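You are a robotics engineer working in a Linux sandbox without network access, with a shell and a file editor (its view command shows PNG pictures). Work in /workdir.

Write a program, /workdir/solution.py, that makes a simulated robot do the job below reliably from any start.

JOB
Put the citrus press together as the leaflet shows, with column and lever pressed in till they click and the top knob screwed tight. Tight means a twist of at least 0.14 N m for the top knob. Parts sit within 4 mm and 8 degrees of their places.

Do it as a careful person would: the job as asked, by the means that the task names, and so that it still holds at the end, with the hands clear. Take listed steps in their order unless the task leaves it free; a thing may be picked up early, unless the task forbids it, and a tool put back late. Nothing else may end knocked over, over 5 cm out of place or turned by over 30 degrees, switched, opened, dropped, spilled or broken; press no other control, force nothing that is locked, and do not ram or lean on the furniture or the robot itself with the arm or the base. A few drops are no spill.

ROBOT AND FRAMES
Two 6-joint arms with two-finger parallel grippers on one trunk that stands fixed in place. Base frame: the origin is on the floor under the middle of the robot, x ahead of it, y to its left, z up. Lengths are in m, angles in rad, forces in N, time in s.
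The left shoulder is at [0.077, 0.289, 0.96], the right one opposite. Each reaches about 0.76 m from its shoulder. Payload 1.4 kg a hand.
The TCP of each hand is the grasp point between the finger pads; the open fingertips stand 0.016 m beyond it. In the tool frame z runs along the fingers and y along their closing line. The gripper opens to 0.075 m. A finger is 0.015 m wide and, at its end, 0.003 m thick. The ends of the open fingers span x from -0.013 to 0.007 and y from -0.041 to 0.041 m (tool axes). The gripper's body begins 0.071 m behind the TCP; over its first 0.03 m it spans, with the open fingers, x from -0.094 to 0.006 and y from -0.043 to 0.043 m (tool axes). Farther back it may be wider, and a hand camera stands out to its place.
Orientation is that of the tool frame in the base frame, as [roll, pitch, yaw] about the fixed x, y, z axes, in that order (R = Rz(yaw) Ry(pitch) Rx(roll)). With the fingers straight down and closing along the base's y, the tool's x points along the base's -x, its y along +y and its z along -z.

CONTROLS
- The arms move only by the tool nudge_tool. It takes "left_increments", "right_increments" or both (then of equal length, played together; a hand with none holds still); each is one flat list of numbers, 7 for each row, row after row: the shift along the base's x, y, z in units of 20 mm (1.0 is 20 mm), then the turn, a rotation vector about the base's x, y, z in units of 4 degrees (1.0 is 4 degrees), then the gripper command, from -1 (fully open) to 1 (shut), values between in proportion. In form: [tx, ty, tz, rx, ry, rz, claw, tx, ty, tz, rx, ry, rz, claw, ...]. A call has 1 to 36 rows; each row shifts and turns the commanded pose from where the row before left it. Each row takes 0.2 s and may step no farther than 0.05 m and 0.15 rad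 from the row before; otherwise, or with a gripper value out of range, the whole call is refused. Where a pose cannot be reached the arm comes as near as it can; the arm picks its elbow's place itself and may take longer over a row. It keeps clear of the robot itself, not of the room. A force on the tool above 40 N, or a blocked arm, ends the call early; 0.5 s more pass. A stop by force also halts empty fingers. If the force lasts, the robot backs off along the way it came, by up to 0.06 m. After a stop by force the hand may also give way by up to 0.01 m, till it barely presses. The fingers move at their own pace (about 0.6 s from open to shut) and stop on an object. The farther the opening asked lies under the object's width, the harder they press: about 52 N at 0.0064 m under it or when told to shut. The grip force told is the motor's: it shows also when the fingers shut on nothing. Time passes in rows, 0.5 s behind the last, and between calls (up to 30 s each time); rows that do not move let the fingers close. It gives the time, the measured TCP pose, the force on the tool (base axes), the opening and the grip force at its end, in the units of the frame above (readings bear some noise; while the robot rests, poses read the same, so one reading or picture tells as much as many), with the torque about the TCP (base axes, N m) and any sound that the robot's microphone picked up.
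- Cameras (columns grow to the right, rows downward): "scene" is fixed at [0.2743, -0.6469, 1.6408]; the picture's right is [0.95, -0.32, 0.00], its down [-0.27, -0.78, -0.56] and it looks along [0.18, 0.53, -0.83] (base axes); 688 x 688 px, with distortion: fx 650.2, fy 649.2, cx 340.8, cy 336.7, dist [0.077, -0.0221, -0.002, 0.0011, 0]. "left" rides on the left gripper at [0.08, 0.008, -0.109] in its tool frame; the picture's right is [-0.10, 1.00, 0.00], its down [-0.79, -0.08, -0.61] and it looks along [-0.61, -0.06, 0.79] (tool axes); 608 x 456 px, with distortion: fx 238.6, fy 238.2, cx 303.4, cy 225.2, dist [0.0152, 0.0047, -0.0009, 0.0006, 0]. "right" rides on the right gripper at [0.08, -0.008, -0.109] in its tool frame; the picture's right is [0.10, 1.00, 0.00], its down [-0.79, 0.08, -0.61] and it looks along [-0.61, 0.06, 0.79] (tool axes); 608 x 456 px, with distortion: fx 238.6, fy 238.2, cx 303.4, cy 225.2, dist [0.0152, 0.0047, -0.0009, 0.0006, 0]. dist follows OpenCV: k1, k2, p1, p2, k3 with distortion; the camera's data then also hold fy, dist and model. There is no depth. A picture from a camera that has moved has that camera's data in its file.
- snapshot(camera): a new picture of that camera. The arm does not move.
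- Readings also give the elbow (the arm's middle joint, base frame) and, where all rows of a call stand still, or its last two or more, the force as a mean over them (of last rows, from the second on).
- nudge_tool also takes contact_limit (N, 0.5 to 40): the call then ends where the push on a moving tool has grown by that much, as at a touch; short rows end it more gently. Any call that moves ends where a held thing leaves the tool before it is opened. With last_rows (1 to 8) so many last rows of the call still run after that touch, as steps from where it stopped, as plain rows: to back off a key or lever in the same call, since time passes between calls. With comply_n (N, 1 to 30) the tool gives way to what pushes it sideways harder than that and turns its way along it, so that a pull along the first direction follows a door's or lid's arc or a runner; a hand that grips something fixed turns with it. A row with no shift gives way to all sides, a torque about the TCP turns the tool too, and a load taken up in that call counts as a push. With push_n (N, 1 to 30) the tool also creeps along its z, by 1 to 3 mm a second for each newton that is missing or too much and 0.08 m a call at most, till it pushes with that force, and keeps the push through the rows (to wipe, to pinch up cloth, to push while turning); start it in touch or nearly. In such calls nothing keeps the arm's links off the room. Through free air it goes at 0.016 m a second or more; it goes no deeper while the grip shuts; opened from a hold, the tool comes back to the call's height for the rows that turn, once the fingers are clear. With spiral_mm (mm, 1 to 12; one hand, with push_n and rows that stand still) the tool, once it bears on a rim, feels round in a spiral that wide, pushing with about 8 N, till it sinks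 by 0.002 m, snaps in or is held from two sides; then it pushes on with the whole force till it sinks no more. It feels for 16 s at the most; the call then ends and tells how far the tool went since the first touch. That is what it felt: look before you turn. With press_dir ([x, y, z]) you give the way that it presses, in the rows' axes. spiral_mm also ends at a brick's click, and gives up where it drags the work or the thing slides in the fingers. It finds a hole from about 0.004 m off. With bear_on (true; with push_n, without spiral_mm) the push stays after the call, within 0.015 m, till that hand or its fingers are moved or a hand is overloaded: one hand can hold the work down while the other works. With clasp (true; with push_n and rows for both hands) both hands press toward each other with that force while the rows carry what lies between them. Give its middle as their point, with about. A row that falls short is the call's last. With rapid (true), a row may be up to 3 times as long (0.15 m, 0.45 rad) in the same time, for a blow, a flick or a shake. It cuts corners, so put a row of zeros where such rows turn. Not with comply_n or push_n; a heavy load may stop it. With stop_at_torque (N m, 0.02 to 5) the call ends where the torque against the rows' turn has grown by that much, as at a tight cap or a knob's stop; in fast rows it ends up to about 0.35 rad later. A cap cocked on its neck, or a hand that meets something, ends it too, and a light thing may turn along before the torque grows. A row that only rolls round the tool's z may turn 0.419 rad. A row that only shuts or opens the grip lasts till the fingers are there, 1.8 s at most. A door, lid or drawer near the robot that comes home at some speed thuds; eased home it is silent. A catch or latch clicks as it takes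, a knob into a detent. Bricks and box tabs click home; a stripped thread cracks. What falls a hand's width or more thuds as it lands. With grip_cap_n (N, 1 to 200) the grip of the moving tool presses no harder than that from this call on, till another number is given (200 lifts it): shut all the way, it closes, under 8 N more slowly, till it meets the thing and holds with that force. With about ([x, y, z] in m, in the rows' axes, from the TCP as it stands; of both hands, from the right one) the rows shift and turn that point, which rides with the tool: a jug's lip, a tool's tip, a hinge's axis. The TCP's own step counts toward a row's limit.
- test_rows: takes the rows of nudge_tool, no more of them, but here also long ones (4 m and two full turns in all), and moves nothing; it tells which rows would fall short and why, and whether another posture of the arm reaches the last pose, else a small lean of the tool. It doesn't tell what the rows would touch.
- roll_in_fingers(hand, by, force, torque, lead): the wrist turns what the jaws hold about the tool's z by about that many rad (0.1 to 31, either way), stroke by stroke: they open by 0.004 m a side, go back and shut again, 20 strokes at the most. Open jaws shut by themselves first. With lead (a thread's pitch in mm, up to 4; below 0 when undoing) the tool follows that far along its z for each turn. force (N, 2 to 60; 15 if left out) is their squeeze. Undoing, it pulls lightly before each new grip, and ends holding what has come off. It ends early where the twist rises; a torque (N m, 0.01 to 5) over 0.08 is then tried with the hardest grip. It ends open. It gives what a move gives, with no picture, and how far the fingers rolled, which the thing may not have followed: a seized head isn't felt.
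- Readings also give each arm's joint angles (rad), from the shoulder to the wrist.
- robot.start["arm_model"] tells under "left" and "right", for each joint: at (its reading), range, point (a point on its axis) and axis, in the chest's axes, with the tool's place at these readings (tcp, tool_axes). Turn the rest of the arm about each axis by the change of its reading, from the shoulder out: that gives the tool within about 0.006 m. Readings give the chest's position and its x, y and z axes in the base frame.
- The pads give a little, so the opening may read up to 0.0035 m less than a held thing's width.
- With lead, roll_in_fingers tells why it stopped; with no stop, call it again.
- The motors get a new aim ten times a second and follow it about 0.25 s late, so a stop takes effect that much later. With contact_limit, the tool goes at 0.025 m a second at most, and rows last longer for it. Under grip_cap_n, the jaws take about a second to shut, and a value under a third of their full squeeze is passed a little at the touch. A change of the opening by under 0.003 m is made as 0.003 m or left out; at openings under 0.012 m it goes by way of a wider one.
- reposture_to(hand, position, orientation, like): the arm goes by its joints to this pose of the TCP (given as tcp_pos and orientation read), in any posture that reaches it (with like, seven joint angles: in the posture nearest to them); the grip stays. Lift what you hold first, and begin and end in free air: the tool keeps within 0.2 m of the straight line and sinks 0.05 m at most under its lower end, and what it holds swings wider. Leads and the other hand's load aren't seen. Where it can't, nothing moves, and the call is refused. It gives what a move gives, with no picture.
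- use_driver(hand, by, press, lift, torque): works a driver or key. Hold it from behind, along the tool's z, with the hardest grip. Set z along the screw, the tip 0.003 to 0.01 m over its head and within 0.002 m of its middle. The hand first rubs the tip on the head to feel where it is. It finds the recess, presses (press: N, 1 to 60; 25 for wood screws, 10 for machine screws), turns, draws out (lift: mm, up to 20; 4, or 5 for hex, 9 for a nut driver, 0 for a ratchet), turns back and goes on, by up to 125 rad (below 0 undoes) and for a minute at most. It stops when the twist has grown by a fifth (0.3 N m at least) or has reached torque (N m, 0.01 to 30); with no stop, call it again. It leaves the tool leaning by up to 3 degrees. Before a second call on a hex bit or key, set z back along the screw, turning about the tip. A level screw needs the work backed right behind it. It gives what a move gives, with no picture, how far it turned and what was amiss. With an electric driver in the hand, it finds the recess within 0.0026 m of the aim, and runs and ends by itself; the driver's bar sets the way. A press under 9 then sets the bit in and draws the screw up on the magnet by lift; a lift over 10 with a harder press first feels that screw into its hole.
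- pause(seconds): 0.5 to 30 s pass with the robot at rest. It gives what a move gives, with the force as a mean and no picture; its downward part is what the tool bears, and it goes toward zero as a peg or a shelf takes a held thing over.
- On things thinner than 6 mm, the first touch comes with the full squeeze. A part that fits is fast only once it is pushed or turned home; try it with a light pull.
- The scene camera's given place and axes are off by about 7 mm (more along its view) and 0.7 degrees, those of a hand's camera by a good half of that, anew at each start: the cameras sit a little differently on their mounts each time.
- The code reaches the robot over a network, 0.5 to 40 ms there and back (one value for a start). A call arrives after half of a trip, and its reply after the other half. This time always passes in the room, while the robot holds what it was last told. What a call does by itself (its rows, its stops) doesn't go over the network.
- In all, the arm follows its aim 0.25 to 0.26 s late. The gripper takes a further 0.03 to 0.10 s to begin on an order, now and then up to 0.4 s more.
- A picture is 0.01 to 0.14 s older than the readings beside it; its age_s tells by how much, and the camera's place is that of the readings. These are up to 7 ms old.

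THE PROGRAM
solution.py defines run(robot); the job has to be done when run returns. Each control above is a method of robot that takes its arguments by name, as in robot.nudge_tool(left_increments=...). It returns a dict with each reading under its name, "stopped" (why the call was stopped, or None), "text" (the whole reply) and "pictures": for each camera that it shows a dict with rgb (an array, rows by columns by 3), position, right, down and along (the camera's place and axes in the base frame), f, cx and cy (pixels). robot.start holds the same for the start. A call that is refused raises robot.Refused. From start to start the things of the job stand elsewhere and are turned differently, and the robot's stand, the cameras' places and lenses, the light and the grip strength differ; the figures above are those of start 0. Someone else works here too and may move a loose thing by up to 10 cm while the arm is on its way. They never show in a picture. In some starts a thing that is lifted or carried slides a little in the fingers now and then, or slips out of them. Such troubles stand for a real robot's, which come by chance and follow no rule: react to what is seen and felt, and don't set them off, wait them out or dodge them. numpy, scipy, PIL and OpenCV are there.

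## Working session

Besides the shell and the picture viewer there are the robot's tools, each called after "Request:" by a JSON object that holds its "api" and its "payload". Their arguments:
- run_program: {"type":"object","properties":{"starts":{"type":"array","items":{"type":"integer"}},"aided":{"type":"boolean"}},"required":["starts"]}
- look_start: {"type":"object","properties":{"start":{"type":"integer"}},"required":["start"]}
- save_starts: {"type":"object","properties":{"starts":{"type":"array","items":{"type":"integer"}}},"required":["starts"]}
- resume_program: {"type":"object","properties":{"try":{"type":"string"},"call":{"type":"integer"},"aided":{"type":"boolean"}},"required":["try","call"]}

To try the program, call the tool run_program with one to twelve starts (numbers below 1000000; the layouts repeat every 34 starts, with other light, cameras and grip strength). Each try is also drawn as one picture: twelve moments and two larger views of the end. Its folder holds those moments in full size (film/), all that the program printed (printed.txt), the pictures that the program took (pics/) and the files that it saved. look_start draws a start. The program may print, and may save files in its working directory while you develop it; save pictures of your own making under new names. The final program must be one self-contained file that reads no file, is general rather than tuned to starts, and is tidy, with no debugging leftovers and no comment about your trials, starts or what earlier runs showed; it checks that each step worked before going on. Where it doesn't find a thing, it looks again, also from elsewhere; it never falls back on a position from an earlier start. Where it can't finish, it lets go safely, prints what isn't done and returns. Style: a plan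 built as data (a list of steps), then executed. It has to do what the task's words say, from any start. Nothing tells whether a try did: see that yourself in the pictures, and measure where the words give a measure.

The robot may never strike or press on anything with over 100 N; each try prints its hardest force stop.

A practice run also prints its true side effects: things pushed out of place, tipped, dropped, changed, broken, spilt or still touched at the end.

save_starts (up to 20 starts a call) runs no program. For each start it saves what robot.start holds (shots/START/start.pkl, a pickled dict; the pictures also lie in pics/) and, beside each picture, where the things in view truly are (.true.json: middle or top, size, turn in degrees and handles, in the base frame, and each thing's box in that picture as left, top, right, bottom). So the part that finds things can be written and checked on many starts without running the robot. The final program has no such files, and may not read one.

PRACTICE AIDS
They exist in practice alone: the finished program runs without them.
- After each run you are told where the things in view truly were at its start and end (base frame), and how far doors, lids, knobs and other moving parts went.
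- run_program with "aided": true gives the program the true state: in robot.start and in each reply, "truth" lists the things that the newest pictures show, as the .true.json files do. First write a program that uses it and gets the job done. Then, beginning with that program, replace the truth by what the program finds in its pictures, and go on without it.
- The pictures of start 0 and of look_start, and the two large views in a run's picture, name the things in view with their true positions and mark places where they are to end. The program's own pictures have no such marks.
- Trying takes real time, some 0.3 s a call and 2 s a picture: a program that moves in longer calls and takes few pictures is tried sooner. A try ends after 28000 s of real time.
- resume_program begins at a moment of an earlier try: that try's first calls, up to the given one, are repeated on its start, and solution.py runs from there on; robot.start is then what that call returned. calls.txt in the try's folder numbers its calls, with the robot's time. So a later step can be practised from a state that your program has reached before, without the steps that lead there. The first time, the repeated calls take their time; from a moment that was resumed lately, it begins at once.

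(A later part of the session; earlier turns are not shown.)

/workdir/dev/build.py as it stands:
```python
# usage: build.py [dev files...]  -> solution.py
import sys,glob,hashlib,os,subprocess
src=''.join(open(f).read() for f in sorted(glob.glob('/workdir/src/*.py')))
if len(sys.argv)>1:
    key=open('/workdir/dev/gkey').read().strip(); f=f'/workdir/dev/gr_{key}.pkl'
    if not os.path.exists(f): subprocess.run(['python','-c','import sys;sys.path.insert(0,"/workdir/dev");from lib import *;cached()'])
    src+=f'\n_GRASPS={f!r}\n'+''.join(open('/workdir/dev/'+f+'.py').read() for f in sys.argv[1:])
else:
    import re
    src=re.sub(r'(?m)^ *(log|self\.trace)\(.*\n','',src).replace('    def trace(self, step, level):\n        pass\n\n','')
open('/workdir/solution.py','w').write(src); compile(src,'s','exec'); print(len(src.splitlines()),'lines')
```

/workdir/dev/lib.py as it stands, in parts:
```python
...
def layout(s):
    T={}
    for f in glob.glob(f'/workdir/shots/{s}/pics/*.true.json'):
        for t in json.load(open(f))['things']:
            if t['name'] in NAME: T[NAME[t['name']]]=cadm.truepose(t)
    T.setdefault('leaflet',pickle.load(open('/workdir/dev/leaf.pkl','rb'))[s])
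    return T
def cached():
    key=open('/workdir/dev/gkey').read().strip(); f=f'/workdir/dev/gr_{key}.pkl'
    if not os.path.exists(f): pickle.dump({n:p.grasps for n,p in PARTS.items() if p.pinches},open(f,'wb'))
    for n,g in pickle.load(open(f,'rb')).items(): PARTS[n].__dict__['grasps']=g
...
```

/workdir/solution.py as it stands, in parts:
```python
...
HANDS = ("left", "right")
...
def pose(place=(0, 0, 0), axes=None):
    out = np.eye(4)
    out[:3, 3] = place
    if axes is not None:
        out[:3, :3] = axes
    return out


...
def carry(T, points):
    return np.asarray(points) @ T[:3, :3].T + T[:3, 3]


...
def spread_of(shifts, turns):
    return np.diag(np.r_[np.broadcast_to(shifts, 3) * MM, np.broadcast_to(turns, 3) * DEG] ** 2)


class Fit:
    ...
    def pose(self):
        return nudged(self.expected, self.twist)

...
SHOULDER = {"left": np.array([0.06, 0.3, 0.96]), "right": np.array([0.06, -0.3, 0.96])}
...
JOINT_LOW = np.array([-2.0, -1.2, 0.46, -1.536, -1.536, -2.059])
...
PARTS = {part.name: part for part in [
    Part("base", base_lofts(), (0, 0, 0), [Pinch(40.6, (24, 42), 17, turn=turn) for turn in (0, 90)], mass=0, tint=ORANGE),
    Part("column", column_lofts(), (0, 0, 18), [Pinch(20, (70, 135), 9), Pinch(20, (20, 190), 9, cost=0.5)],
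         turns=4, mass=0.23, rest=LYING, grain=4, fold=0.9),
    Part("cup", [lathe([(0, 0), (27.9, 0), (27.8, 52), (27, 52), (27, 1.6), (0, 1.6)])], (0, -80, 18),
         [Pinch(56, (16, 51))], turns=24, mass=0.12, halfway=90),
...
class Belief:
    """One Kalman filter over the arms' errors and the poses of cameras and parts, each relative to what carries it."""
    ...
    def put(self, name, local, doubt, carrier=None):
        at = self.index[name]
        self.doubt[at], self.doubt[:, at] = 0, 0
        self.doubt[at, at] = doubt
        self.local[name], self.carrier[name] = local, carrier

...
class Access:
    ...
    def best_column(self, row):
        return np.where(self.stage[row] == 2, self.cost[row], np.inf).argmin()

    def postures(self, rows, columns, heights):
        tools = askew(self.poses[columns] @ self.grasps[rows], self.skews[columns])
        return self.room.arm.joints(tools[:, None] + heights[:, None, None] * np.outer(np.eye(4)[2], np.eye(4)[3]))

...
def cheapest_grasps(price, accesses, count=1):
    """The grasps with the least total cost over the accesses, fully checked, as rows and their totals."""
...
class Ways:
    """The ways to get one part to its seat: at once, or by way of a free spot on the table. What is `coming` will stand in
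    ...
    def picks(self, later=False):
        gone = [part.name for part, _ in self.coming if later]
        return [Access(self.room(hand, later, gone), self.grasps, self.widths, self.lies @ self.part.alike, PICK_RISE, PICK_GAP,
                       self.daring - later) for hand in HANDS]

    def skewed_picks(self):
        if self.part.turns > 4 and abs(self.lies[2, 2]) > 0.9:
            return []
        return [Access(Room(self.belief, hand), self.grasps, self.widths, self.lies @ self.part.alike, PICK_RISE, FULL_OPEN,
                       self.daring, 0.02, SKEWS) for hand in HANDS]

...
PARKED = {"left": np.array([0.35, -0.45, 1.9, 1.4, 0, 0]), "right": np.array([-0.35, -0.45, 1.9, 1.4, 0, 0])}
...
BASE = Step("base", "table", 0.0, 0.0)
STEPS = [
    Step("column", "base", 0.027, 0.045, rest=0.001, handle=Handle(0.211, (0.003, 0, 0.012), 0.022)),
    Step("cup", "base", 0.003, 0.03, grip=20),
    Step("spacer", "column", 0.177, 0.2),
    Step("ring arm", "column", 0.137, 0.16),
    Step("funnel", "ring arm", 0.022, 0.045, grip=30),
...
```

```bash
cd /workdir; cat dev/t46.py | head -40; cat > dev/t54.py <<'E'
from lib import *
cached()
def belief(s):
    B=Belief()
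    for n,T in layout(s).items(): B.put(n,T,spread_of(1,1))
    for h in HANDS: B.arms[h].q=PARKED[h].copy()
    return B
for s in range(34):
    B=belief(s); out=[]
    area=cv2.convexHull(np.vstack([carry(B.pose(st.part),PARTS[st.part].hull)[:,:2] for st in (BASE,*STEPS)]).astype(np.float32))[:,0]
    for st in STEPS:
        n=st.part; mid=carry(B.pose(n),PARTS[n].balance); d=min(np.linalg.norm((mid-SHOULDER[h])[:2]) for h in HANDS)
        if d<0.56: continue
        W=Ways(B,n,B.pose('base')@PARTS[n].seat,st.rise,area,daring=0)
        res=[]
        for low in (0.46,0.7,0.8):
            JOINT_LOW[2]=low
            r=[]
            for acc in (W.picks(),W.skewed_picks()):
                best=(np.inf,0)
                for a in acc:
                    rows,c=cheapest_grasps(W.price,[a])
                    if len(rows) and c[0]<best[0]:
                        q=a.postures(rows[:1],np.array([a.best_column(rows[0])]),a.heights); best=(c[0],q[0,:,2].min())
                r.append('%.1f/%.2f'%best)
            res.append(' '.join(r))
        JOINT_LOW[2]=0.46
        print(s,n,'%.3f'%d,' | '.join(res),flush=True)
E
rm -f dev/stop; python dev/build.py; cp solution.py dev/cand_b.py; cd dev; (nice python t54.py > /tmp/t54.txt 2>&1 &); sleep 45; cat /tmp/t54.txt
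```

```text
from t9 import *
for s in map(int,sys.argv[1:]):
    B,area=world(s); out=[]; t=time.time(); seat=lambda n:B.pose('base')@PARTS[n].seat
    for k,st in enumerate(STEPS[1:],1):
        n=st.part; mk=lambda d:Ways(B,n,seat(n),st.rise,area,coming=[(PARTS[x.part],seat(x.part)) for x in STEPS[:k]],daring=d); W=mk(0)
        later=W.least_cost(W.picks(True))
        old=W.least_cost([Access(W.room(h,True),W.grasps,W.widths,W.lies@W.part.alike,PICK_RISE,PICK_GAP,-1) for h in HANDS])
        if max(later,old)>2.5:
            now=W.least_cost(W.sources); cut=W.gets_cut_off(); txt=f'{n} now {now:.1f} old {old:.1f} later {later:.1f}'
            if cut:
                leg=W.best(False); txt+=' STAGE '+(tell(n,leg) if leg else 'none')
                if not leg: leg=mk(1).best(False); txt+=' daring '+(tell(n,leg) if leg else 'none')
                if leg: B.put(n,leg.goal,np.eye(6))
            out.append(txt)
    print(s,' | '.join(out),'(%ds)'%(time.time()-t),flush=True)
2698 lines
0 spacer 0.713 1.5/0.75 2.2/0.59 | 2.3/0.76 3.0/0.86 | inf/0.00 3.3/0.86
0 knob 0.688 2.7/0.62 inf/0.00 | inf/0.00 inf/0.00 | inf/0.00 inf/0.00
0 lever 0.593 2.6/0.80 3.0/0.79 | 3.3/0.80 3.0/1.28 | inf/0.00 3.0/1.28
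1 cup 0.663 0.3/0.96 inf/0.00 | 0.3/1.13 inf/0.00 | 0.4/1.13 inf/0.00
1 buffer 0.657 inf/0.00 inf/0.00 | inf/0.00 inf/0.00 | inf/0.00 inf/0.00
1 lever 0.629 inf/0.00 inf/0.00 | inf/0.00 inf/0.00 | inf/0.00 inf/0.00
2 spring 0.635 0.3/0.87 inf/0.00 | 0.3/1.22 inf/0.00 | 0.3/1.22 inf/0.00
2 knob 0.606 1.0/1.23 inf/0.00 | 1.0/1.23 inf/0.00 | 1.0/1.23 inf/0.00
2 lever 0.563 1.9/0.78 3.0/0.85 | 2.4/0.78 3.1/1.19 | 2.5/1.17 3.1/1.19
3 spring 0.599 0.3/0.97 inf/0.00 | 0.3/1.22 inf/0.00 | 0.3/1.22 inf/0.00
4 cup 0.703 0.8/0.87 inf/0.00 | 1.3/0.89 inf/0.00 | 1.6/0.89 inf/0.00
6 knob 0.600 0.9/1.35 inf/0.00 | 0.9/1.35 inf/0.00 | 0.9/1.35 inf/0.00
7 spacer 0.561 0.3/1.76 1.4/1.04 | 0.3/1.76 1.4/1.53 | 0.3/1.76 1.4/1.53
7 lever 0.596 2.6/0.89 3.5/0.83 | 3.1/0.89 3.9/1.14 | 3.4/0.89 3.9/1.14
8 lever 0.593 2.5/0.81 4.0/0.85 | 3.3/0.82 4.3/1.16 | inf/0.00 4.3/1.16
9 cup 0.589 0.2/1.11 inf/0.00 | 0.2/1.11 inf/0.00 | 0.3/1.41 inf/0.00
9 spring 0.642 0.3/1.09 inf/0.00 | 0.3/1.09 inf/0.00 | 0.4/1.23 inf/0.00
9 buffer 0.648 2.3/0.80 3.1/0.78 | 2.6/1.03 3.2/1.00 | 2.9/1.03 3.5/1.00
10 cup 0.613 0.2/0.87 inf/0.00 | 0.3/1.24 inf/0.00 | 0.3/1.24 inf/0.00
10 spring 0.590 0.3/0.91 inf/0.00 | 0.3/1.06 inf/0.00 | 0.3/1.29 inf/0.00
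10 lever 0.578 2.5/0.80 3.5/0.81 | 2.7/1.05 3.5/1.04 | 3.0/1.05 3.8/1.04
11 spacer 0.581 0.3/0.84 1.4/0.88 | 0.4/1.31 1.5/1.49 | 0.4/1.31 1.5/1.49
12 spring 0.603 0.3/1.08 inf/0.00 | 0.3/1.08 inf/0.00 | 0.3/1.19 inf/0.00
14 spring 0.635 0.3/0.88 inf/0.00 | 0.3/1.23 inf/0.00 | 0.3/1.23 inf/0.00
14 buffer 0.605 1.9/1.09 3.0/0.85 | 1.9/1.09 3.1/1.16 | 2.1/1.09 3.1/1.16
14 lever 0.584 2.3/0.82 3.0/0.84 | 3.0/1.03 3.1/1.12 | 3.0/1.03 3.2/1.12
15 lever 0.695 inf/0.00 inf/0.00 | inf/0.00 inf/0.00 | inf/0.00 inf/0.00
16 lever 0.560 2.1/0.82 3.0/0.91 | 2.6/0.90 3.1/0.91 | 2.8/1.21 3.4/0.91
18 spring 0.629 0.3/0.95 inf/0.00 | 0.3/1.23 inf/0.00 | 0.3/1.23 inf/0.00
18 buffer 0.588 1.9/0.97 3.0/0.96 | 1.9/1.15 3.0/1.09 | 1.9/1.15 3.1/1.24
21 cup 0.714 1.6/0.69 inf/0.00 | inf/0.00 inf/0.00 | inf/0.00 inf/0.00
21 spacer 0.649 0.5/0.81 1.5/0.82 | 1.2/0.81 1.9/1.02 | 1.5/0.99 2.2/1.02
21 buffer 0.644 2.1/0.79 3.0/0.81 | 2.8/0.79 3.2/1.01 | inf/0.00 3.5/1.01
21 knob 0.643 0.9/0.97 inf/0.00 | 1.0/1.11 inf/0.00 | 1.2/1.11 inf/0.00
21 lever 0.613 2.5/0.77 3.0/0.97 | 3.2/0.77 3.3/0.97 | 3.9/1.12 3.4/1.18
24 buffer 0.598 1.9/1.37 3.0/1.33 | 1.9/1.37 3.0/1.33 | 1.9/1.37 3.0/1.33
24 knob 0.611 1.0/1.26 inf/0.00 | 1.0/1.26 inf/0.00 | 1.0/1.26 inf/0.00
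26 strainer 0.591 1.4/1.07 inf/0.00 | 1.4/1.07 inf/0.00 | 1.4/1.41 inf/0.00
26 knob 0.567 1.0/1.53 inf/0.00 | 1.0/1.53 inf/0.00 | 1.0/1.53 inf/0.00
27 spring 0.569 0.3/1.13 inf/0.00 | 0.3/1.13 inf/0.00 | 0.3/1.25 inf/0.00
27 knob 0.614 0.9/1.24 inf/0.00 | 0.9/1.24 inf/0.00 | 0.9/1.24 inf/0.00
28 spring 0.654 0.3/0.94 inf/0.00 | 0.4/1.05 inf/0.00 | 0.5/1.10 inf/0.00
28 buffer 0.665 2.5/0.71 3.3/0.84 | inf/0.00 3.9/0.84 | inf/0.00 4.2/0.84
28 knob 0.607 0.9/1.30 inf/0.00 | 0.9/1.30 inf/0.00 | 0.9/1.30 inf/0.00
28 lever 0.603 2.6/0.83 3.8/0.83 | 3.3/0.85 4.5/0.83 | 4.0/0.86 4.8/0.83
29 buffer 0.620 1.9/1.11 3.0/1.19 | 1.9/1.11 3.0/1.19 | 2.0/1.11 3.0/1.19
29 lever 0.640 inf/0.00 4.2/0.79 | inf/0.00 4.3/1.05 | inf/0.00 4.6/1.05
31 lever 0.580 2.5/0.91 3.9/0.86 | 2.8/0.99 3.9/1.11 | 3.1/0.99 4.0/1.11
32 buffer 0.564 1.9/1.29 3.0/1.31 | 1.9/1.29 3.0/1.31 | 1.9/1.29 3.0/1.31
33 spring 0.584 0.3/0.98 inf/0.00 | 0.3/1.12 inf/0.00 | 0.3/1.34 inf/0.00
```

Request:
{"api": "run_program", "payload": {"starts": [1041,1042,1043,1044,1045,1046,1047,1048]}}

```text
start 1041: the program ran to its end; ended at 1443 s after 780 calls; force stops 1, the hardest at 40 N; side effects: none; picture: runs/066_start1041/film.png
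truly, at the start (base frame, m): press base middle [0.528, -0.254, 0.762], turned -76.0 degrees; juice cup middle [0.733, -0.537, 0.766], turned -31.0 degrees; square spacer middle [0.706, -0.242, 0.76], turned 149.0 degrees; ring arm middle [0.521, 0.086, 0.753], turned -138.0 degrees; juice funnel middle [0.363, -0.438, 0.761], turned 69.0 degrees; strainer cone middle [0.364, -0.575, 0.76], turned 77.0 degrees; return spring middle [0.43, -0.094, 0.764], turned 57.0 degrees; press head middle [0.504, -0.499, 0.762], turned 81.0 degrees; rubber buffer middle [0.668, 0.089, 0.748], turned -57.0 degrees; square column middle [0.392, 0.073, 0.75], turned 94.0 degrees; top knob middle [0.701, -0.352, 0.752], turned -169.0 degrees; press lever middle [0.627, -0.533, 0.751], turned -167.0 degrees
truly, at the end (base frame, m): press base middle [0.528, -0.254, 0.762], turned -77.0 degrees; juice cup middle [0.502, -0.259, 0.784], turned 1.0 degrees; square spacer middle [0.582, -0.241, 0.805], turned -167.0 degrees; ring arm middle [0.531, -0.253, 0.837], turned -77.0 degrees; juice funnel middle [0.502, -0.258, 0.837], turned 95.0 degrees; strainer cone middle [0.502, -0.258, 0.866], turned 135.0 degrees; return spring middle [0.581, -0.241, 0.877], turned 41.0 degrees; press head middle [0.538, -0.259, 0.922], turned -77.0 degrees; rubber buffer middle [0.581, -0.241, 0.954], turned -77.0 degrees; square column middle [0.581, -0.241, 0.866], turned 13.0 degrees; top knob middle [0.581, -0.241, 0.974], turned -155.0 degrees; press lever middle [0.589, -0.279, 0.983], turned -46.0 degrees
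cup: out of reach
column: out of reach

start 1042: the program ran to its end; ended at 944 s after 490 calls; force stops 0; side effects: none; picture: runs/066_start1042/film.png
truly, at the start (base frame, m): press base middle [0.43, -0.07, 0.762], turned -90.0 degrees; juice cup middle [0.365, -0.219, 0.766], turned -90.0 degrees; square spacer middle [0.238, 0.096, 0.76], turned -121.0 degrees; ring arm middle [0.506, 0.166, 0.753], turned -3.0 degrees; juice funnel middle [0.26, -0.116, 0.761], turned 106.0 degrees; strainer cone middle [0.312, -0.323, 0.76], turned -145.0 degrees; return spring middle [0.544, -0.213, 0.764], turned 116.0 degrees; press head middle [0.417, -0.454, 0.762], turned 78.0 degrees; rubber buffer middle [0.378, 0.101, 0.748], turned -26.0 degrees; square column middle [0.294, 0.127, 0.75], turned 86.0 degrees; top knob middle [0.47, -0.182, 0.752], turned -50.0 degrees; press lever middle [0.478, -0.299, 0.751], turned -175.0 degrees
truly, at the end (base frame, m): press base middle [0.43, -0.07, 0.762], turned -90.0 degrees; juice cup middle [0.404, -0.069, 0.784], turned -82.0 degrees; square spacer middle [0.485, -0.07, 0.805], turned -180.0 degrees; ring arm middle [0.434, -0.069, 0.837], turned -90.0 degrees; juice funnel middle [0.404, -0.069, 0.837], turned 116.0 degrees; strainer cone middle [0.404, -0.069, 0.866], turned 171.0 degrees; return spring middle [0.485, -0.069, 0.876], turned 110.0 degrees; press head middle [0.438, -0.077, 0.922], turned -90.0 degrees; rubber buffer middle [0.485, -0.07, 0.954], turned -90.0 degrees; square column middle [0.485, -0.07, 0.866], turned 0.0 degrees; top knob middle [0.485, -0.07, 0.974], turned -37.0 degrees; press lever middle [0.483, -0.109, 0.983], turned 22.0 degrees

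start 1043: the program ran to its end; ended at 1019 s after 517 calls; force stops 0; side effects: none; picture: runs/066_start1043/film.png
truly, at the start (base frame, m): press base middle [0.43, -0.183, 0.762], turned -95.0 degrees; juice cup middle [0.386, -0.572, 0.766], turned -38.0 degrees; square spacer middle [0.573, -0.127, 0.76], turned 83.0 degrees; ring arm middle [0.392, 0.046, 0.753], turned 87.0 degrees; juice funnel middle [0.319, -0.363, 0.761], turned -108.0 degrees; strainer cone middle [0.454, -0.355, 0.76], turned 86.0 degrees; return spring middle [0.513, 0.019, 0.764], turned -73.0 degrees; press head middle [0.244, -0.189, 0.762], turned -19.0 degrees; rubber buffer middle [0.574, 0.093, 0.748], turned -55.0 degrees; square column middle [0.279, 0.052, 0.75], turned 85.0 degrees; top knob middle [0.567, -0.275, 0.752], turned -94.0 degrees; press lever middle [0.561, -0.397, 0.751], turned -166.0 degrees; press leaflet middle [0.731, -0.232, 0.873], turned -88.0 degrees
truly, at the end (base frame, m): press base middle [0.43, -0.183, 0.762], turned -95.0 degrees; juice cup middle [0.403, -0.181, 0.784], turned 24.0 degrees; square spacer middle [0.485, -0.188, 0.805], turned 85.0 degrees; ring arm middle [0.433, -0.183, 0.837], turned -95.0 degrees; juice funnel middle [0.404, -0.181, 0.837], turned -80.0 degrees; strainer cone middle [0.404, -0.181, 0.866], turned 96.0 degrees; return spring middle [0.485, -0.188, 0.876], turned -121.0 degrees; press head middle [0.437, -0.191, 0.922], turned -95.0 degrees; rubber buffer middle [0.485, -0.188, 0.953], turned -95.0 degrees; square column middle [0.484, -0.188, 0.866], turned -5.0 degrees; top knob middle [0.484, -0.188, 0.974], turned -85.0 degrees; press lever middle [0.479, -0.225,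 0.983], turned 37.0 degrees
knob: the knob is not on its seat

start 1044: the program ran to its end; ended at 971 s after 517 calls; force stops 0; side effects: none; picture: runs/066_start1044/film.png
truly, at the start (base frame, m): press base middle [0.435, -0.161, 0.762], turned -70.0 degrees; juice cup middle [0.527, -0.34, 0.766], turned 134.0 degrees; ring arm middle [0.443, 0.189, 0.753], turned -126.0 degrees; juice funnel middle [0.302, -0.349, 0.761], turned -16.0 degrees; strainer cone middle [0.267, -0.489, 0.76], turned 44.0 degrees; return spring middle [0.517, 0.036, 0.764], turned 87.0 degrees; press head middle [0.425, -0.562, 0.762], turned 34.0 degrees; rubber buffer middle [0.579, -0.002, 0.748], turned 125.0 degrees; square column middle [0.255, 0.041, 0.75], turned 73.0 degrees; top knob middle [0.634, -0.508, 0.752], turned -90.0 degrees; press lever middle [0.409, -0.348, 0.751], turned -177.0 degrees
truly, at the end (base frame, m): press base middle [0.435, -0.161, 0.762], turned -71.0 degrees; juice cup middle [0.41, -0.168, 0.784], turned 163.0 degrees; square spacer middle [0.487, -0.142, 0.805], turned 19.0 degrees; ring arm middle [0.438, -0.159, 0.837], turned -71.0 degrees; juice funnel middle [0.41, -0.169, 0.837], turned -10.0 degrees; strainer cone middle [0.41, -0.169, 0.866], turned 155.0 degrees; return spring middle [0.487, -0.142, 0.876], turned 64.0 degrees; press head middle [0.445, -0.165, 0.922], turned -71.0 degrees; rubber buffer middle [0.487, -0.142, 0.954], turned 109.0 degrees; square column middle [0.487, -0.142, 0.866], turned -71.0 degrees; top knob middle [0.487, -0.142, 0.974], turned -56.0 degrees; press lever middle [0.498, -0.179, 0.983], turned 8.0 degrees; mint bottle middle [0.49, 0.605, 0.81], turned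 -55.0 degrees

start 1045: the program ran to its end; ended at 1051 s after 549 calls; force stops 0; side effects: none; picture: runs/066_start1045/film.png
truly, at the start (base frame, m): press base middle [0.405, -0.028, 0.762], turned -78.0 degrees; juice cup middle [0.235, 0.02, 0.766], turned 165.0 degrees; square spacer middle [0.566, -0.063, 0.76], turned -66.0 degrees; ring arm middle [0.506, 0.358, 0.753], turned 123.0 degrees; juice funnel middle [0.28, -0.265, 0.761], turned -168.0 degrees; strainer cone middle [0.269, -0.381, 0.76], turned 10.0 degrees; return spring middle [0.414, -0.189, 0.764], turned 95.0 degrees; press head middle [0.402, -0.337, 0.762], turned 1.0 degrees; rubber buffer middle [0.494, 0.144, 0.748], turned 64.0 degrees; square column middle [0.277, 0.251, 0.75], turned 111.0 degrees; top knob middle [0.377, 0.134, 0.752], turned 46.0 degrees; press lever middle [0.557, -0.3, 0.751], turned -167.0 degrees
truly, at the end (base frame, m): press base middle [0.405, -0.025, 0.762], turned -76.0 degrees; juice cup middle [0.381, -0.029, 0.784], turned -149.0 degrees; square spacer middle [0.459, -0.012, 0.805], turned -75.0 degrees; ring arm middle [0.409, -0.024, 0.837], turned -76.0 degrees; juice funnel middle [0.38, -0.031, 0.837], turned -145.0 degrees; strainer cone middle [0.38, -0.031, 0.866], turned -22.0 degrees; return spring middle [0.459, -0.011, 0.877], turned 89.0 degrees; press head middle [0.415, -0.03, 0.922], turned -76.0 degrees; rubber buffer middle [0.459, -0.012, 0.954], turned 13.0 degrees; square column middle [0.459, -0.012, 0.866], turned -76.0 degrees; top knob middle [0.459, -0.012, 0.974], turned 12.0 degrees; press lever middle [0.466, -0.05, 0.983], turned 63.0 degrees

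start 1046: the program ran to its end; ended at 974 s after 507 calls; force stops 0; side effects: none; picture: runs/066_start1046/film.png
truly, at the start (base frame, m): press base middle [0.388, -0.151, 0.762], turned -96.0 degrees; juice cup middle [0.262, -0.444, 0.766], turned -175.0 degrees; square spacer middle [0.37, -0.033, 0.76], turned -89.0 degrees; ring arm middle [0.386, 0.088, 0.753], turned 65.0 degrees; juice funnel middle [0.344, -0.312, 0.761], turned -15.0 degrees; strainer cone middle [0.63, -0.455, 0.76], turned 86.0 degrees; return spring middle [0.506, 0.0, 0.764], turned 79.0 degrees; press head middle [0.364, -0.5, 0.762], turned 10.0 degrees; rubber buffer middle [0.523, 0.138, 0.748], turned 114.0 degrees; square column middle [0.257, 0.057, 0.75], turned 86.0 degrees; top knob middle [0.605, -0.143, 0.752], turned -72.0 degrees; press lever middle [0.509, -0.406, 0.751], turned -166.0 degrees
truly, at the end (base frame, m): press base middle [0.388, -0.15, 0.762], turned -96.0 degrees; juice cup middle [0.361, -0.148, 0.784], turned -46.0 degrees; square spacer middle [0.443, -0.156, 0.805], turned -96.0 degrees; ring arm middle [0.392, -0.151, 0.837], turned -96.0 degrees; juice funnel middle [0.364, -0.148, 0.837], turned 9.0 degrees; strainer cone middle [0.364, -0.148, 0.866], turned 98.0 degrees; return spring middle [0.443, -0.156, 0.876], turned 51.0 degrees; press head middle [0.395, -0.158, 0.922], turned -96.0 degrees; rubber buffer middle [0.442, -0.156, 0.953], turned 83.0 degrees; square column middle [0.442, -0.156, 0.866], turned -96.0 degrees; top knob middle [0.442, -0.156, 0.974], turned -78.0 degrees; press lever middle [0.437, -0.194, 0.983], turned -17.0 degrees; mint bottle middle [0.49, 0.605, 0.81], turned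 -55.0 degrees

start 1047: the program ran to its end; ended at 1167 s after 606 calls; force stops 0; side effects: none; picture: runs/066_start1047/film.png
truly, at the start (base frame, m): press base middle [0.489, -0.041, 0.762], turned -95.0 degrees; juice cup middle [0.412, -0.26, 0.766], turned -169.0 degrees; square spacer middle [0.465, 0.135, 0.76], turned -168.0 degrees; ring arm middle [0.582, 0.25, 0.753], turned 35.0 degrees; juice funnel middle [0.311, -0.214, 0.761], turned 3.0 degrees; strainer cone middle [0.322, -0.37, 0.76], turned 136.0 degrees; return spring middle [0.616, -0.18, 0.764], turned 71.0 degrees; press head middle [0.464, -0.423, 0.762], turned -161.0 degrees; rubber buffer middle [0.547, 0.113, 0.748], turned 68.0 degrees; square column middle [0.314, 0.103, 0.75], turned 90.0 degrees; top knob middle [0.673, -0.272, 0.752], turned -174.0 degrees; press lever middle [0.562, -0.405, 0.751], turned 177.0 degrees
truly, at the end (base frame, m): press base middle [0.489, -0.041, 0.762], turned -95.0 degrees; juice cup middle [0.464, -0.038, 0.784], turned -147.0 degrees; square spacer middle [0.545, -0.045, 0.805], turned 175.0 degrees; ring arm middle [0.493, -0.04, 0.837], turned -95.0 degrees; juice funnel middle [0.464, -0.038, 0.836], turned 17.0 degrees; strainer cone middle [0.464, -0.038, 0.865], turned 178.0 degrees; return spring middle [0.544, -0.045, 0.877], turned 64.0 degrees; press head middle [0.497, -0.048, 0.922], turned -95.0 degrees; rubber buffer middle [0.544, -0.045, 0.954], turned 85.0 degrees; square column middle [0.544, -0.045, 0.866], turned -5.0 degrees; top knob middle [0.544, -0.045, 0.974], turned 177.0 degrees; press lever middle [0.539, -0.084, 0.983], turned 2.0 degrees
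column: the column is not where it was
spring: the spring is not on its seat

start 1048: the program ran to its end; ended at 1141 s after 601 calls; force stops 0; side effects: none; picture: runs/066_start1048/film.png
truly, at the start (base frame, m): press base middle [0.53, -0.17, 0.762], turned -90.0 degrees; juice cup middle [0.54, -0.291, 0.766], turned 157.0 degrees; square spacer middle [0.44, 0.004, 0.76], turned 29.0 degrees; ring arm middle [0.454, 0.12, 0.753], turned 128.0 degrees; juice funnel middle [0.344, -0.239, 0.761], turned -107.0 degrees; strainer cone middle [0.324, -0.406, 0.76], turned 31.0 degrees; return spring middle [0.671, 0.067, 0.764], turned 76.0 degrees; press head middle [0.471, -0.431, 0.762], turned 36.0 degrees; rubber buffer middle [0.708, -0.149, 0.748], turned -9.0 degrees; square column middle [0.337, 0.065, 0.75], turned 86.0 degrees; top knob middle [0.62, -0.066, 0.752], turned -68.0 degrees; press lever middle [0.654, -0.402, 0.751], turned -177.0 degrees
truly, at the end (base frame, m): press base middle [0.53, -0.17, 0.762], turned -90.0 degrees; juice cup middle [0.504, -0.17, 0.784], turned 168.0 degrees; square spacer middle [0.585, -0.17, 0.805], turned 0.0 degrees; ring arm middle [0.534, -0.17, 0.837], turned -90.0 degrees; juice funnel middle [0.504, -0.171, 0.837], turned -83.0 degrees; strainer cone middle [0.504, -0.17, 0.866], turned 62.0 degrees; return spring middle [0.585, -0.17, 0.876], turned 25.0 degrees; press head middle [0.538, -0.177, 0.922], turned -90.0 degrees; rubber buffer middle [0.585, -0.17, 0.953], turned 0.0 degrees; square column middle [0.585, -0.17, 0.866], turned 0.0 degrees; top knob middle [0.585, -0.17, 0.974], turned -73.0 degrees; press lever middle [0.584, -0.209, 0.983], turned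 -36.0 degrees
```

```bash
cd /workdir; cmp solution.py dev/cand_b.py && echo same; ls runs | tail -12; ls runs/066_start1041; cat runs/066_start1041/printed.txt; grep -n -i "stop\|force" runs/066_start1041/calls.txt | head
```

```text
same
065_start1035
065_start117
065_start15
065_start83
066_start1041
066_start1042
066_start1043
066_start1044
066_start1045
066_start1046
066_start1047
066_start1048
calls.txt
film
film.png
pics
printed.txt
solution.py
cup: out of reach
column: out of reach
```

View /workdir/runs/066_start1041/film.png

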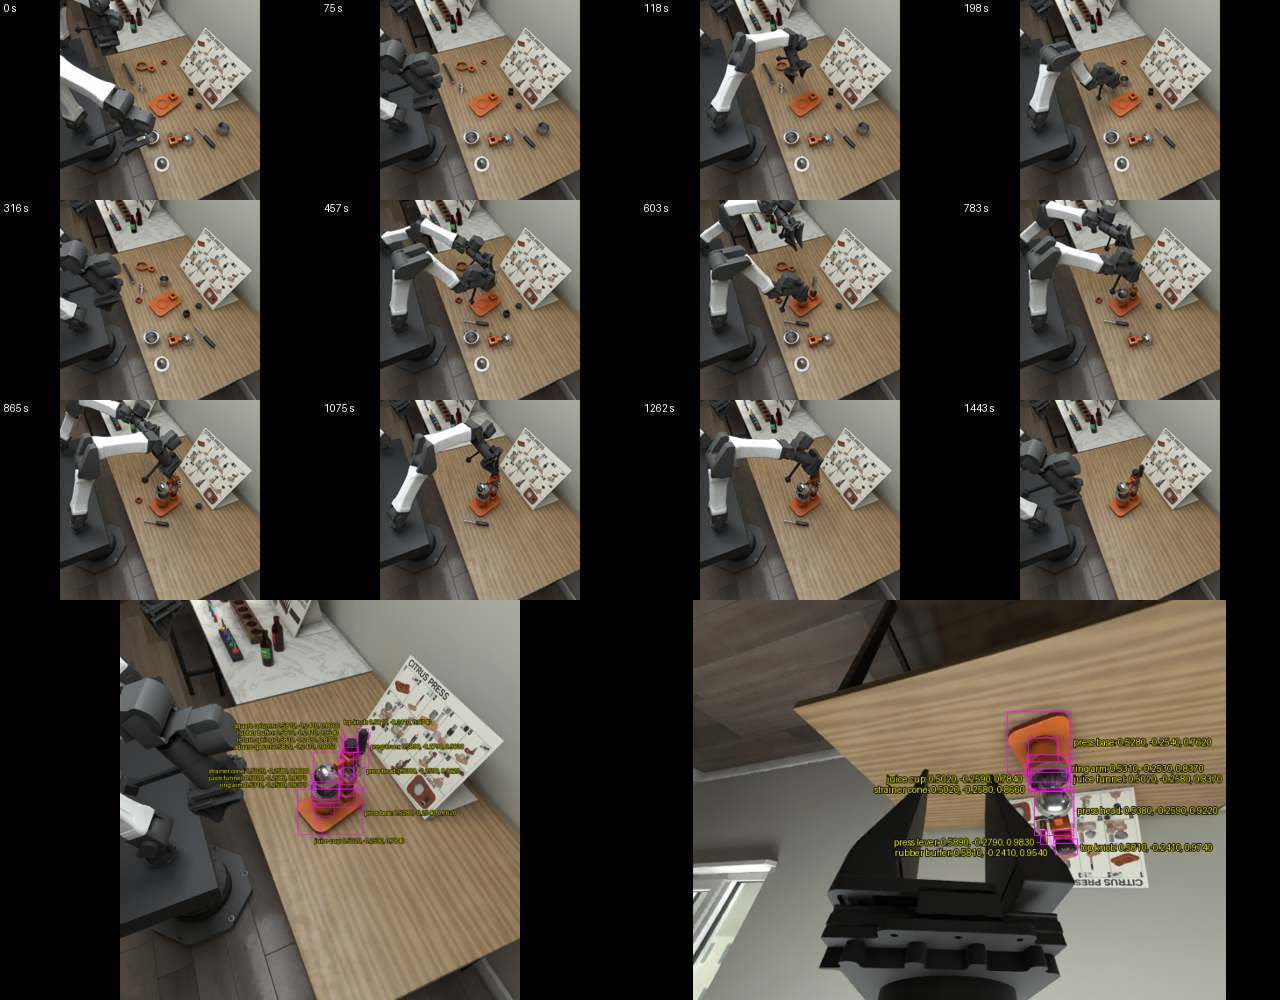

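```bash
cd /workdir; head -5 runs/066_start1041/calls.txt | cut -c1-300; awk '{print $0}' runs/066_start1041/calls.txt | cut -c1-120 | grep -n "reposture" | head -20; ls runs/066_start1041/pics | wc -l; ls runs/066_start1041/film
```

```text
1 3.8 s nudge_tool
2 6.1 s nudge_tool
3 6.2 s snapshot
4 8.2 s nudge_tool
5 8.2 s snapshot
43:43 126.3 s reposture_to
44:44 127.1 s reposture_to
159:159 391.3 s reposture_to
166:166 402.1 s reposture_to
167:167 402.8 s reposture_to
350
00_0s.png
01_75s.png
02_118s.png
03_198s.png
04_316s.png
05_457s.png
06_603s.png
07_783s.png
08_865s.png
09_1075s.png
10_1262s.png
11_1443s.png
```

```bash
cd /workdir; cat > dev/t55.py <<'E'
import re,sys,numpy as np
# offsets of the end middles in the base's frame; input: lines "start | truly at the end ..."
rows={}
for l in open(sys.argv[1]):
    s,t=l.split('|'); P={m[1].strip():(np.array(eval(m[2])),float(m[3])) for m in re.finditer(r'([a-z ]+) middle (\[[^\]]*\]), turned (-?[\d.]+)',t)}
    b,a=P['press base']; a=np.radians(a); R=np.array([[np.cos(a),np.sin(a),0],[-np.sin(a),np.cos(a),0],[0,0,1]])
    rows[s]={n:R@(p-b)*1e3 for n,(p,_) in P.items() if n not in('press base','mint bottle','press leaflet')}
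names=list(next(iter(rows.values())))
med={n:np.median([r[n] for r in rows.values()],0) for n in names}
for n in names: print(n,np.round(med[n],1))
for s,r in rows.items(): 
    d={n:np.linalg.norm(r[n]-med[n]) for n in names}; n=max(d,key=d.get); print(s,'worst',n,round(d[n],1))
E
cat > /tmp/e66.txt <<'E'
1041| press base middle [0.528, -0.254, 0.762], turned -77.0 degrees; juice cup middle [0.502, -0.259, 0.784], turned 1.0 degrees; square spacer middle [0.582, -0.241, 0.805], turned -167.0 degrees; ring arm middle [0.531, -0.253, 0.837], turned -77.0 degrees; juice funnel middle [0.502, -0.258, 0.837], turned 95.0 degrees; strainer cone middle [0.502, -0.258, 0.866], turned 135.0 degrees; return spring middle [0.581, -0.241, 0.877], turned 41.0 degrees; press head middle [0.538, -0.259, 0.922], turned -77.0 degrees; rubber buffer middle [0.581, -0.241, 0.954], turned -77.0 degrees; square column middle [0.581, -0.241, 0.866], turned 13.0 degrees; top knob middle [0.581, -0.241, 0.974], turned -155.0 degrees; press lever middle [0.589, -0.279, 0.983], turned -46.0 degrees
1042| press base middle [0.43, -0.07, 0.762], turned -90.0 degrees; juice cup middle [0.404, -0.069, 0.784], turned -82.0 degrees; square spacer middle [0.485, -0.07, 0.805], turned -180.0 degrees; ring arm middle [0.434, -0.069, 0.837], turned -90.0 degrees; juice funnel middle [0.404, -0.069, 0.837], turned 116.0 degrees; strainer cone middle [0.404, -0.069, 0.866], turned 171.0 degrees; return spring middle [0.485, -0.069, 0.876], turned 110.0 degrees; press head middle [0.438, -0.077, 0.922], turned -90.0 degrees; rubber buffer middle [0.485, -0.07, 0.954], turned -90.0 degrees; square column middle [0.485, -0.07, 0.866], turned 0.0 degrees; top knob middle [0.485, -0.07, 0.974], turned -37.0 degrees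; press lever middle [0.483, -0.109, 0.983], turned 22.0 degrees
1043| press base middle [0.43, -0.183, 0.762], turned -95.0 degrees; juice cup middle [0.403, -0.181, 0.784], turned 24.0 degrees; square spacer middle [0.485, -0.188, 0.805], turned 85.0 degrees; ring arm middle [0.433, -0.183, 0.837], turned -95.0 degrees; juice funnel middle [0.404, -0.181, 0.837], turned -80.0 degrees; strainer cone middle [0.404, -0.181, 0.866], turned 96.0 degrees; return spring middle [0.485, -0.188, 0.876], turned -121.0 degrees; press head middle [0.437, -0.191, 0.922], turned -95.0 degrees; rubber buffer middle [0.485, -0.188, 0.953], turned -95.0 degrees; square column middle [0.484, -0.188, 0.866], turned -5.0 degrees; top knob middle [0.484, -0.188, 0.974], turned -85.0 degrees; press lever middle [0.479, -0.225, 0.983], turned 37.0 degrees
1044| press base middle [0.435, -0.161, 0.762], turned -71.0 degrees; juice cup middle [0.41, -0.168, 0.784], turned 163.0 degrees; square spacer middle [0.487, -0.142, 0.805], turned 19.0 degrees; ring arm middle [0.438, -0.159, 0.837], turned -71.0 degrees; juice funnel middle [0.41, -0.169, 0.837], turned -10.0 degrees; strainer cone middle [0.41, -0.169, 0.866], turned 155.0 degrees; return spring middle [0.487, -0.142, 0.876], turned 64.0 degrees; press head middle [0.445, -0.165, 0.922], turned -71.0 degrees; rubber buffer middle [0.487, -0.142, 0.954], turned 109.0 degrees; square column middle [0.487, -0.142, 0.866], turned -71.0 degrees; top knob middle [0.487, -0.142, 0.974], turned -56.0 degrees; press lever middle [0.498, -0.179, 0.983], turned 8.0 degrees
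1045| press base middle [0.405, -0.025, 0.762], turned -76.0 degrees; juice cup middle [0.381, -0.029, 0.784], turned -149.0 degrees; square spacer middle [0.459, -0.012, 0.805], turned -75.0 degrees; ring arm middle [0.409, -0.024, 0.837], turned -76.0 degrees; juice funnel middle [0.38, -0.031, 0.837], turned -145.0 degrees; strainer cone middle [0.38, -0.031, 0.866], turned -22.0 degrees; return spring middle [0.459, -0.011, 0.877], turned 89.0 degrees; press head middle [0.415, -0.03, 0.922], turned -76.0 degrees; rubber buffer middle [0.459, -0.012, 0.954], turned 13.0 degrees; square column middle [0.459, -0.012, 0.866], turned -76.0 degrees; top knob middle [0.459, -0.012, 0.974], turned 12.0 degrees; press lever middle [0.466, -0.05, 0.983], turned 63.0 degrees
1046| press base middle [0.388, -0.15, 0.762], turned -96.0 degrees; juice cup middle [0.361, -0.148, 0.784], turned -46.0 degrees; square spacer middle [0.443, -0.156, 0.805], turned -96.0 degrees; ring arm middle [0.392, -0.151, 0.837], turned -96.0 degrees; juice funnel middle [0.364, -0.148, 0.837], turned 9.0 degrees; strainer cone middle [0.364, -0.148, 0.866], turned 98.0 degrees; return spring middle [0.443, -0.156, 0.876], turned 51.0 degrees; press head middle [0.395, -0.158, 0.922], turned -96.0 degrees; rubber buffer middle [0.442, -0.156, 0.953], turned 83.0 degrees; square column middle [0.442, -0.156, 0.866], turned -96.0 degrees; top knob middle [0.442, -0.156, 0.974], turned -78.0 degrees; press lever middle [0.437, -0.194, 0.983], turned -17.0 degrees
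1047| press base middle [0.489, -0.041, 0.762], turned -95.0 degrees; juice cup middle [0.464, -0.038, 0.784], turned -147.0 degrees; square spacer middle [0.545, -0.045, 0.805], turned 175.0 degrees; ring arm middle [0.493, -0.04, 0.837], turned -95.0 degrees; juice funnel middle [0.464, -0.038, 0.836], turned 17.0 degrees; strainer cone middle [0.464, -0.038, 0.865], turned 178.0 degrees; return spring middle [0.544, -0.045, 0.877], turned 64.0 degrees; press head middle [0.497, -0.048, 0.922], turned -95.0 degrees; rubber buffer middle [0.544, -0.045, 0.954], turned 85.0 degrees; square column middle [0.544, -0.045, 0.866], turned -5.0 degrees; top knob middle [0.544, -0.045, 0.974], turned 177.0 degrees; press lever middle [0.539, -0.084, 0.983], turned 2.0 degrees
1048| press base middle [0.53, -0.17, 0.762], turned -90.0 degrees; juice cup middle [0.504, -0.17, 0.784], turned 168.0 degrees; square spacer middle [0.585, -0.17, 0.805], turned 0.0 degrees; ring arm middle [0.534, -0.17, 0.837], turned -90.0 degrees; juice funnel middle [0.504, -0.171, 0.837], turned -83.0 degrees; strainer cone middle [0.504, -0.17, 0.866], turned 62.0 degrees; return spring middle [0.585, -0.17, 0.876], turned 25.0 degrees; press head middle [0.538, -0.177, 0.922], turned -90.0 degrees; rubber buffer middle [0.585, -0.17, 0.953], turned 0.0 degrees; square column middle [0.585, -0.17, 0.866], turned 0.0 degrees; top knob middle [0.585, -0.17, 0.974], turned -73.0 degrees; press lever middle [0.584, -0.209, 0.983], turned -36.0 degrees
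E
python dev/t55.py /tmp/e66.txt
```

```text
juice cup [ -0.9 -26.   22. ]
square spacer [ 0.  55.3 43. ]
ring arm [-0.3  3.9 75. ]
juice funnel [ -0.4 -26.   75. ]
strainer cone [ -0.4 -26.  104. ]
return spring [ -0.6  55.2 114. ]
press head [  7.1   8.1 160. ]
rubber buffer [  0.   55.1 192. ]
square column [  0.  55. 104.]
top knob [  0.  55. 212.]
press lever [ 38.6  53.4 221. ]
1041 worst juice funnel 1.6
1042 worst ring arm 0.7
1043 worst juice cup 1.6
1044 worst square column 1.1
1045 worst juice cup 2.0
1046 worst juice funnel 2.1
1047 worst juice funnel 1.4
1048 worst juice funnel 1.4
```

```bash
cd /workdir; sed -n 34,46p runs/066_start1041/calls.txt; sed -n 146,172p runs/066_start1041/calls.txt; ls runs/066_start1041/pics | grep png | sed -n 1,200p | tr '\n' ' ' | cut -c1-1800
```

```text
34 96.4 s nudge_tool
35 96.5 s snapshot
36 101.0 s nudge_tool
37 101.0 s snapshot
38 101.5 s snapshot
39 117.7 s nudge_tool
40 122.2 s nudge_tool
41 125.2 s pause
42 125.3 s snapshot
43 126.3 s reposture_to
44 127.1 s reposture_to
45 133.2 s nudge_tool
46 133.3 s snapshot
146 368.3 s nudge_tool
147 369.9 s nudge_tool
148 369.9 s snapshot
149 376.5 s nudge_tool
150 379.6 s pause
151 379.6 s snapshot
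152 380.8 s nudge_tool
153 380.9 s snapshot
154 385.6 s nudge_tool
155 385.6 s snapshot
156 388.7 s nudge_tool
157 389.4 s nudge_tool
158 390.5 s nudge_tool
159 391.3 s reposture_to
160 392.4 s nudge_tool
161 393.4 s nudge_tool
162 394.3 s nudge_tool
163 396.9 s nudge_tool
164 400.0 s nudge_tool
165 401.3 s nudge_tool
166 402.1 s reposture_to
167 402.8 s reposture_to
168 407.0 s nudge_tool
169 407.0 s snapshot
170 414.9 s nudge_tool
171 415.0 s snapshot
172 416.6 s nudge_tool
000_left.png 000_right.png 000_scene.png 004_scene.png 006_left.png 008_left.png 011_left.png 013_left.png 017_right.png 019_right.png 022_right.png 024_right.png 028_left.png 032_right.png 037_left.png 041_left.png 045_right.png 048_right.png 049_scene.png 055_right.png 060_scene.png 062_right.png 066_right.png 071_right.png 073_right.png 078_right.png 081_right.png 088_right.png 093_right.png 096_right.png 100_right.png 102_right.png 111_right.png 117_left.png 120_left.png 126_left.png 128_left.png 137_left.png 142_right.png 144_right.png 151_right.png 154_right.png 163_right.png 164_scene.png 169_left.png 171_left.png 175_left.png 178_left.png 180_left.png 183_right.png 198_scene.png 200_left.png 206_left.png 211_right.png 213_right.png 218_right.png 221_right.png 223_right.png 226_left.png 243_left.png 244_right.png 245_scene.png 249_right.png 252_right.png 257_right.png 260_right.png 262_right.png 264_left.png 271_left.png 272_right.png 273_scene.png 277_right.png 279_right.png 283_right.png 287_right.png 295_right.png 298_right.png 301_right.png 306_right.png 308_right.png 310_right.png 314_left.png 332_left.png 333_right.png 334_scene.png 339_right.png 344_right.png 350_right.png 352_right.png 355_right.png 357_left.png 372_left.png 373_right.png 374_scene.png 378_right.png 380_right.png 385_right.png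 387_right.png 389_right.png 391_left.png 401_left.png 402_right.png 403_scene.png 407_right.png 410_right.png 414_right.png 416_right.png 418_right.png 420_left.png 433_left.png 434_right.png 435_scene.png 439_right.png 442_right.png 447_right.png 449_right.png 451_right.png 453_left.png 467_left.png 468_right.png 469_scene.png 473_right.png 475_right.png 480_right.png 482_right.png 489_right.png 493_right.png 496_right.png 501_right.png 503_right.png 505_right.png 
```

```bash
cd /workdir; python - <<'E'
import cv2,numpy as np
n='120_left 126_left 128_left 137_left 142_right 144_right'.split()
ims=[cv2.putText(cv2.resize(cv2.imread(f'runs/066_start1041/pics/{x}.png'),(532,399)),x,(5,20),0,0.7,(0,255,0),2) for x in n]
cv2.imwrite('v/a.png',np.vstack([np.hstack(ims[:3]),np.hstack(ims[3:])]))
E
```

```text
(no output)
```

View /workdir/v/a.png

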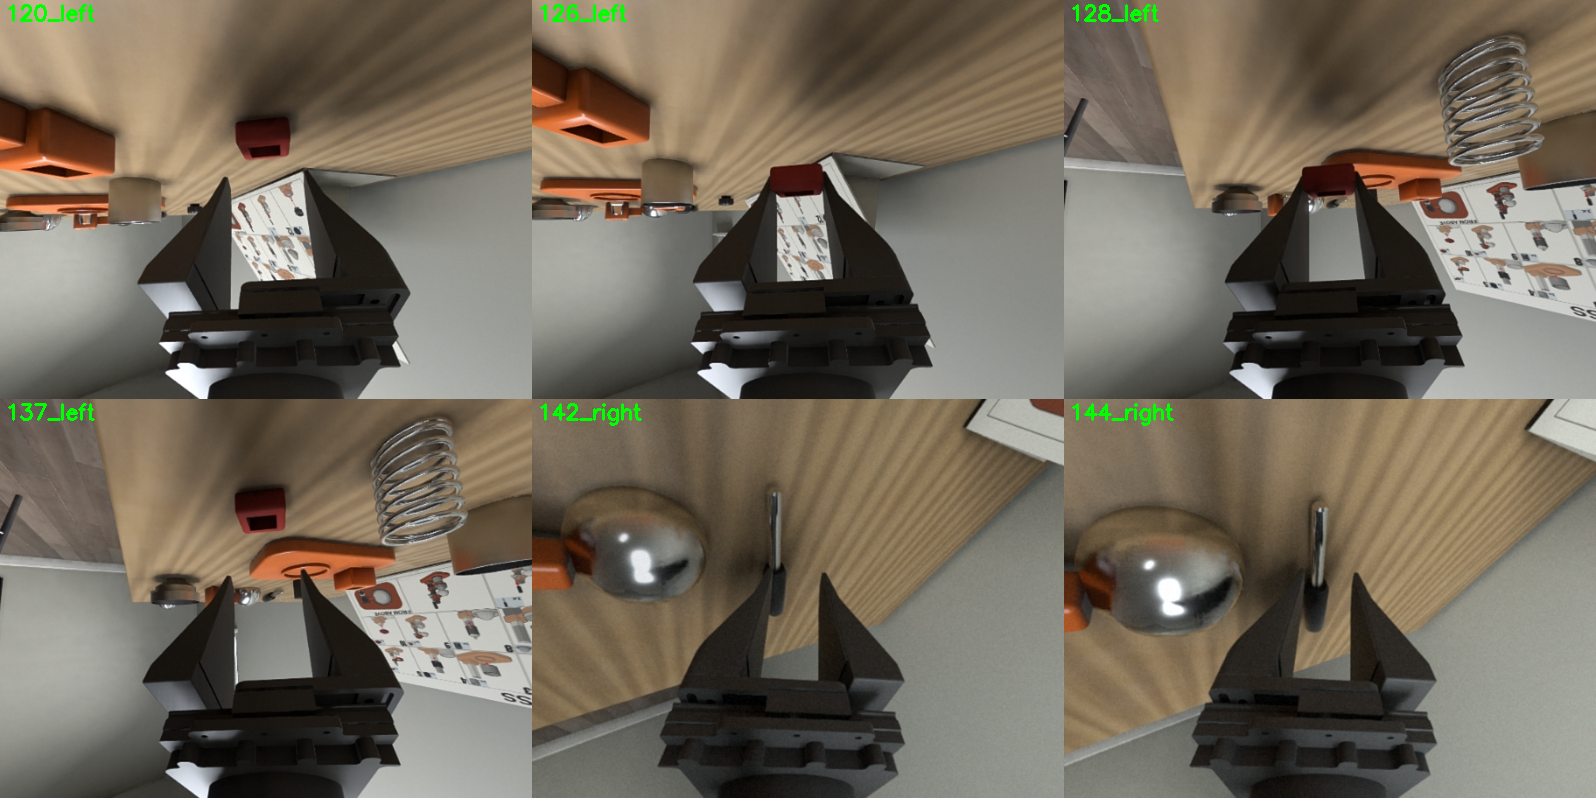

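```bash
cd /workdir; python - <<'E'
import cv2,numpy as np,glob
d='runs/066_start1041'
calls=[l.split() for l in open(d+'/calls.txt')]
snaps=[int(c[0]) for c in calls if c[-1]=='snapshot']
pics=[p for p in sorted(glob.glob(d+'/pics/*.png')) if '/000_' not in p]
print(len(snaps),len(pics))
ch=[(c,p) for c,p in zip(snaps,pics) if 147<c<170]; print(ch)
ims=[cv2.putText(cv2.resize(cv2.imread(p),(532,399)),f'call {c} '+p[-13:],(5,20),0,0.7,(0,255,0),2) for c,p in ch][:6]
while len(ims)<6: ims.append(ims[0]*0)
cv2.imwrite('v/a.png',np.vstack([np.hstack(ims[:3]),np.hstack(ims[3:])]))
E
```

```text
172 172
[(148, 'runs/066_start1041/pics/175_left.png'), (151, 'runs/066_start1041/pics/178_left.png'), (153, 'runs/066_start1041/pics/180_left.png'), (155, 'runs/066_start1041/pics/183_right.png'), (169, 'runs/066_start1041/pics/198_scene.png')]
```

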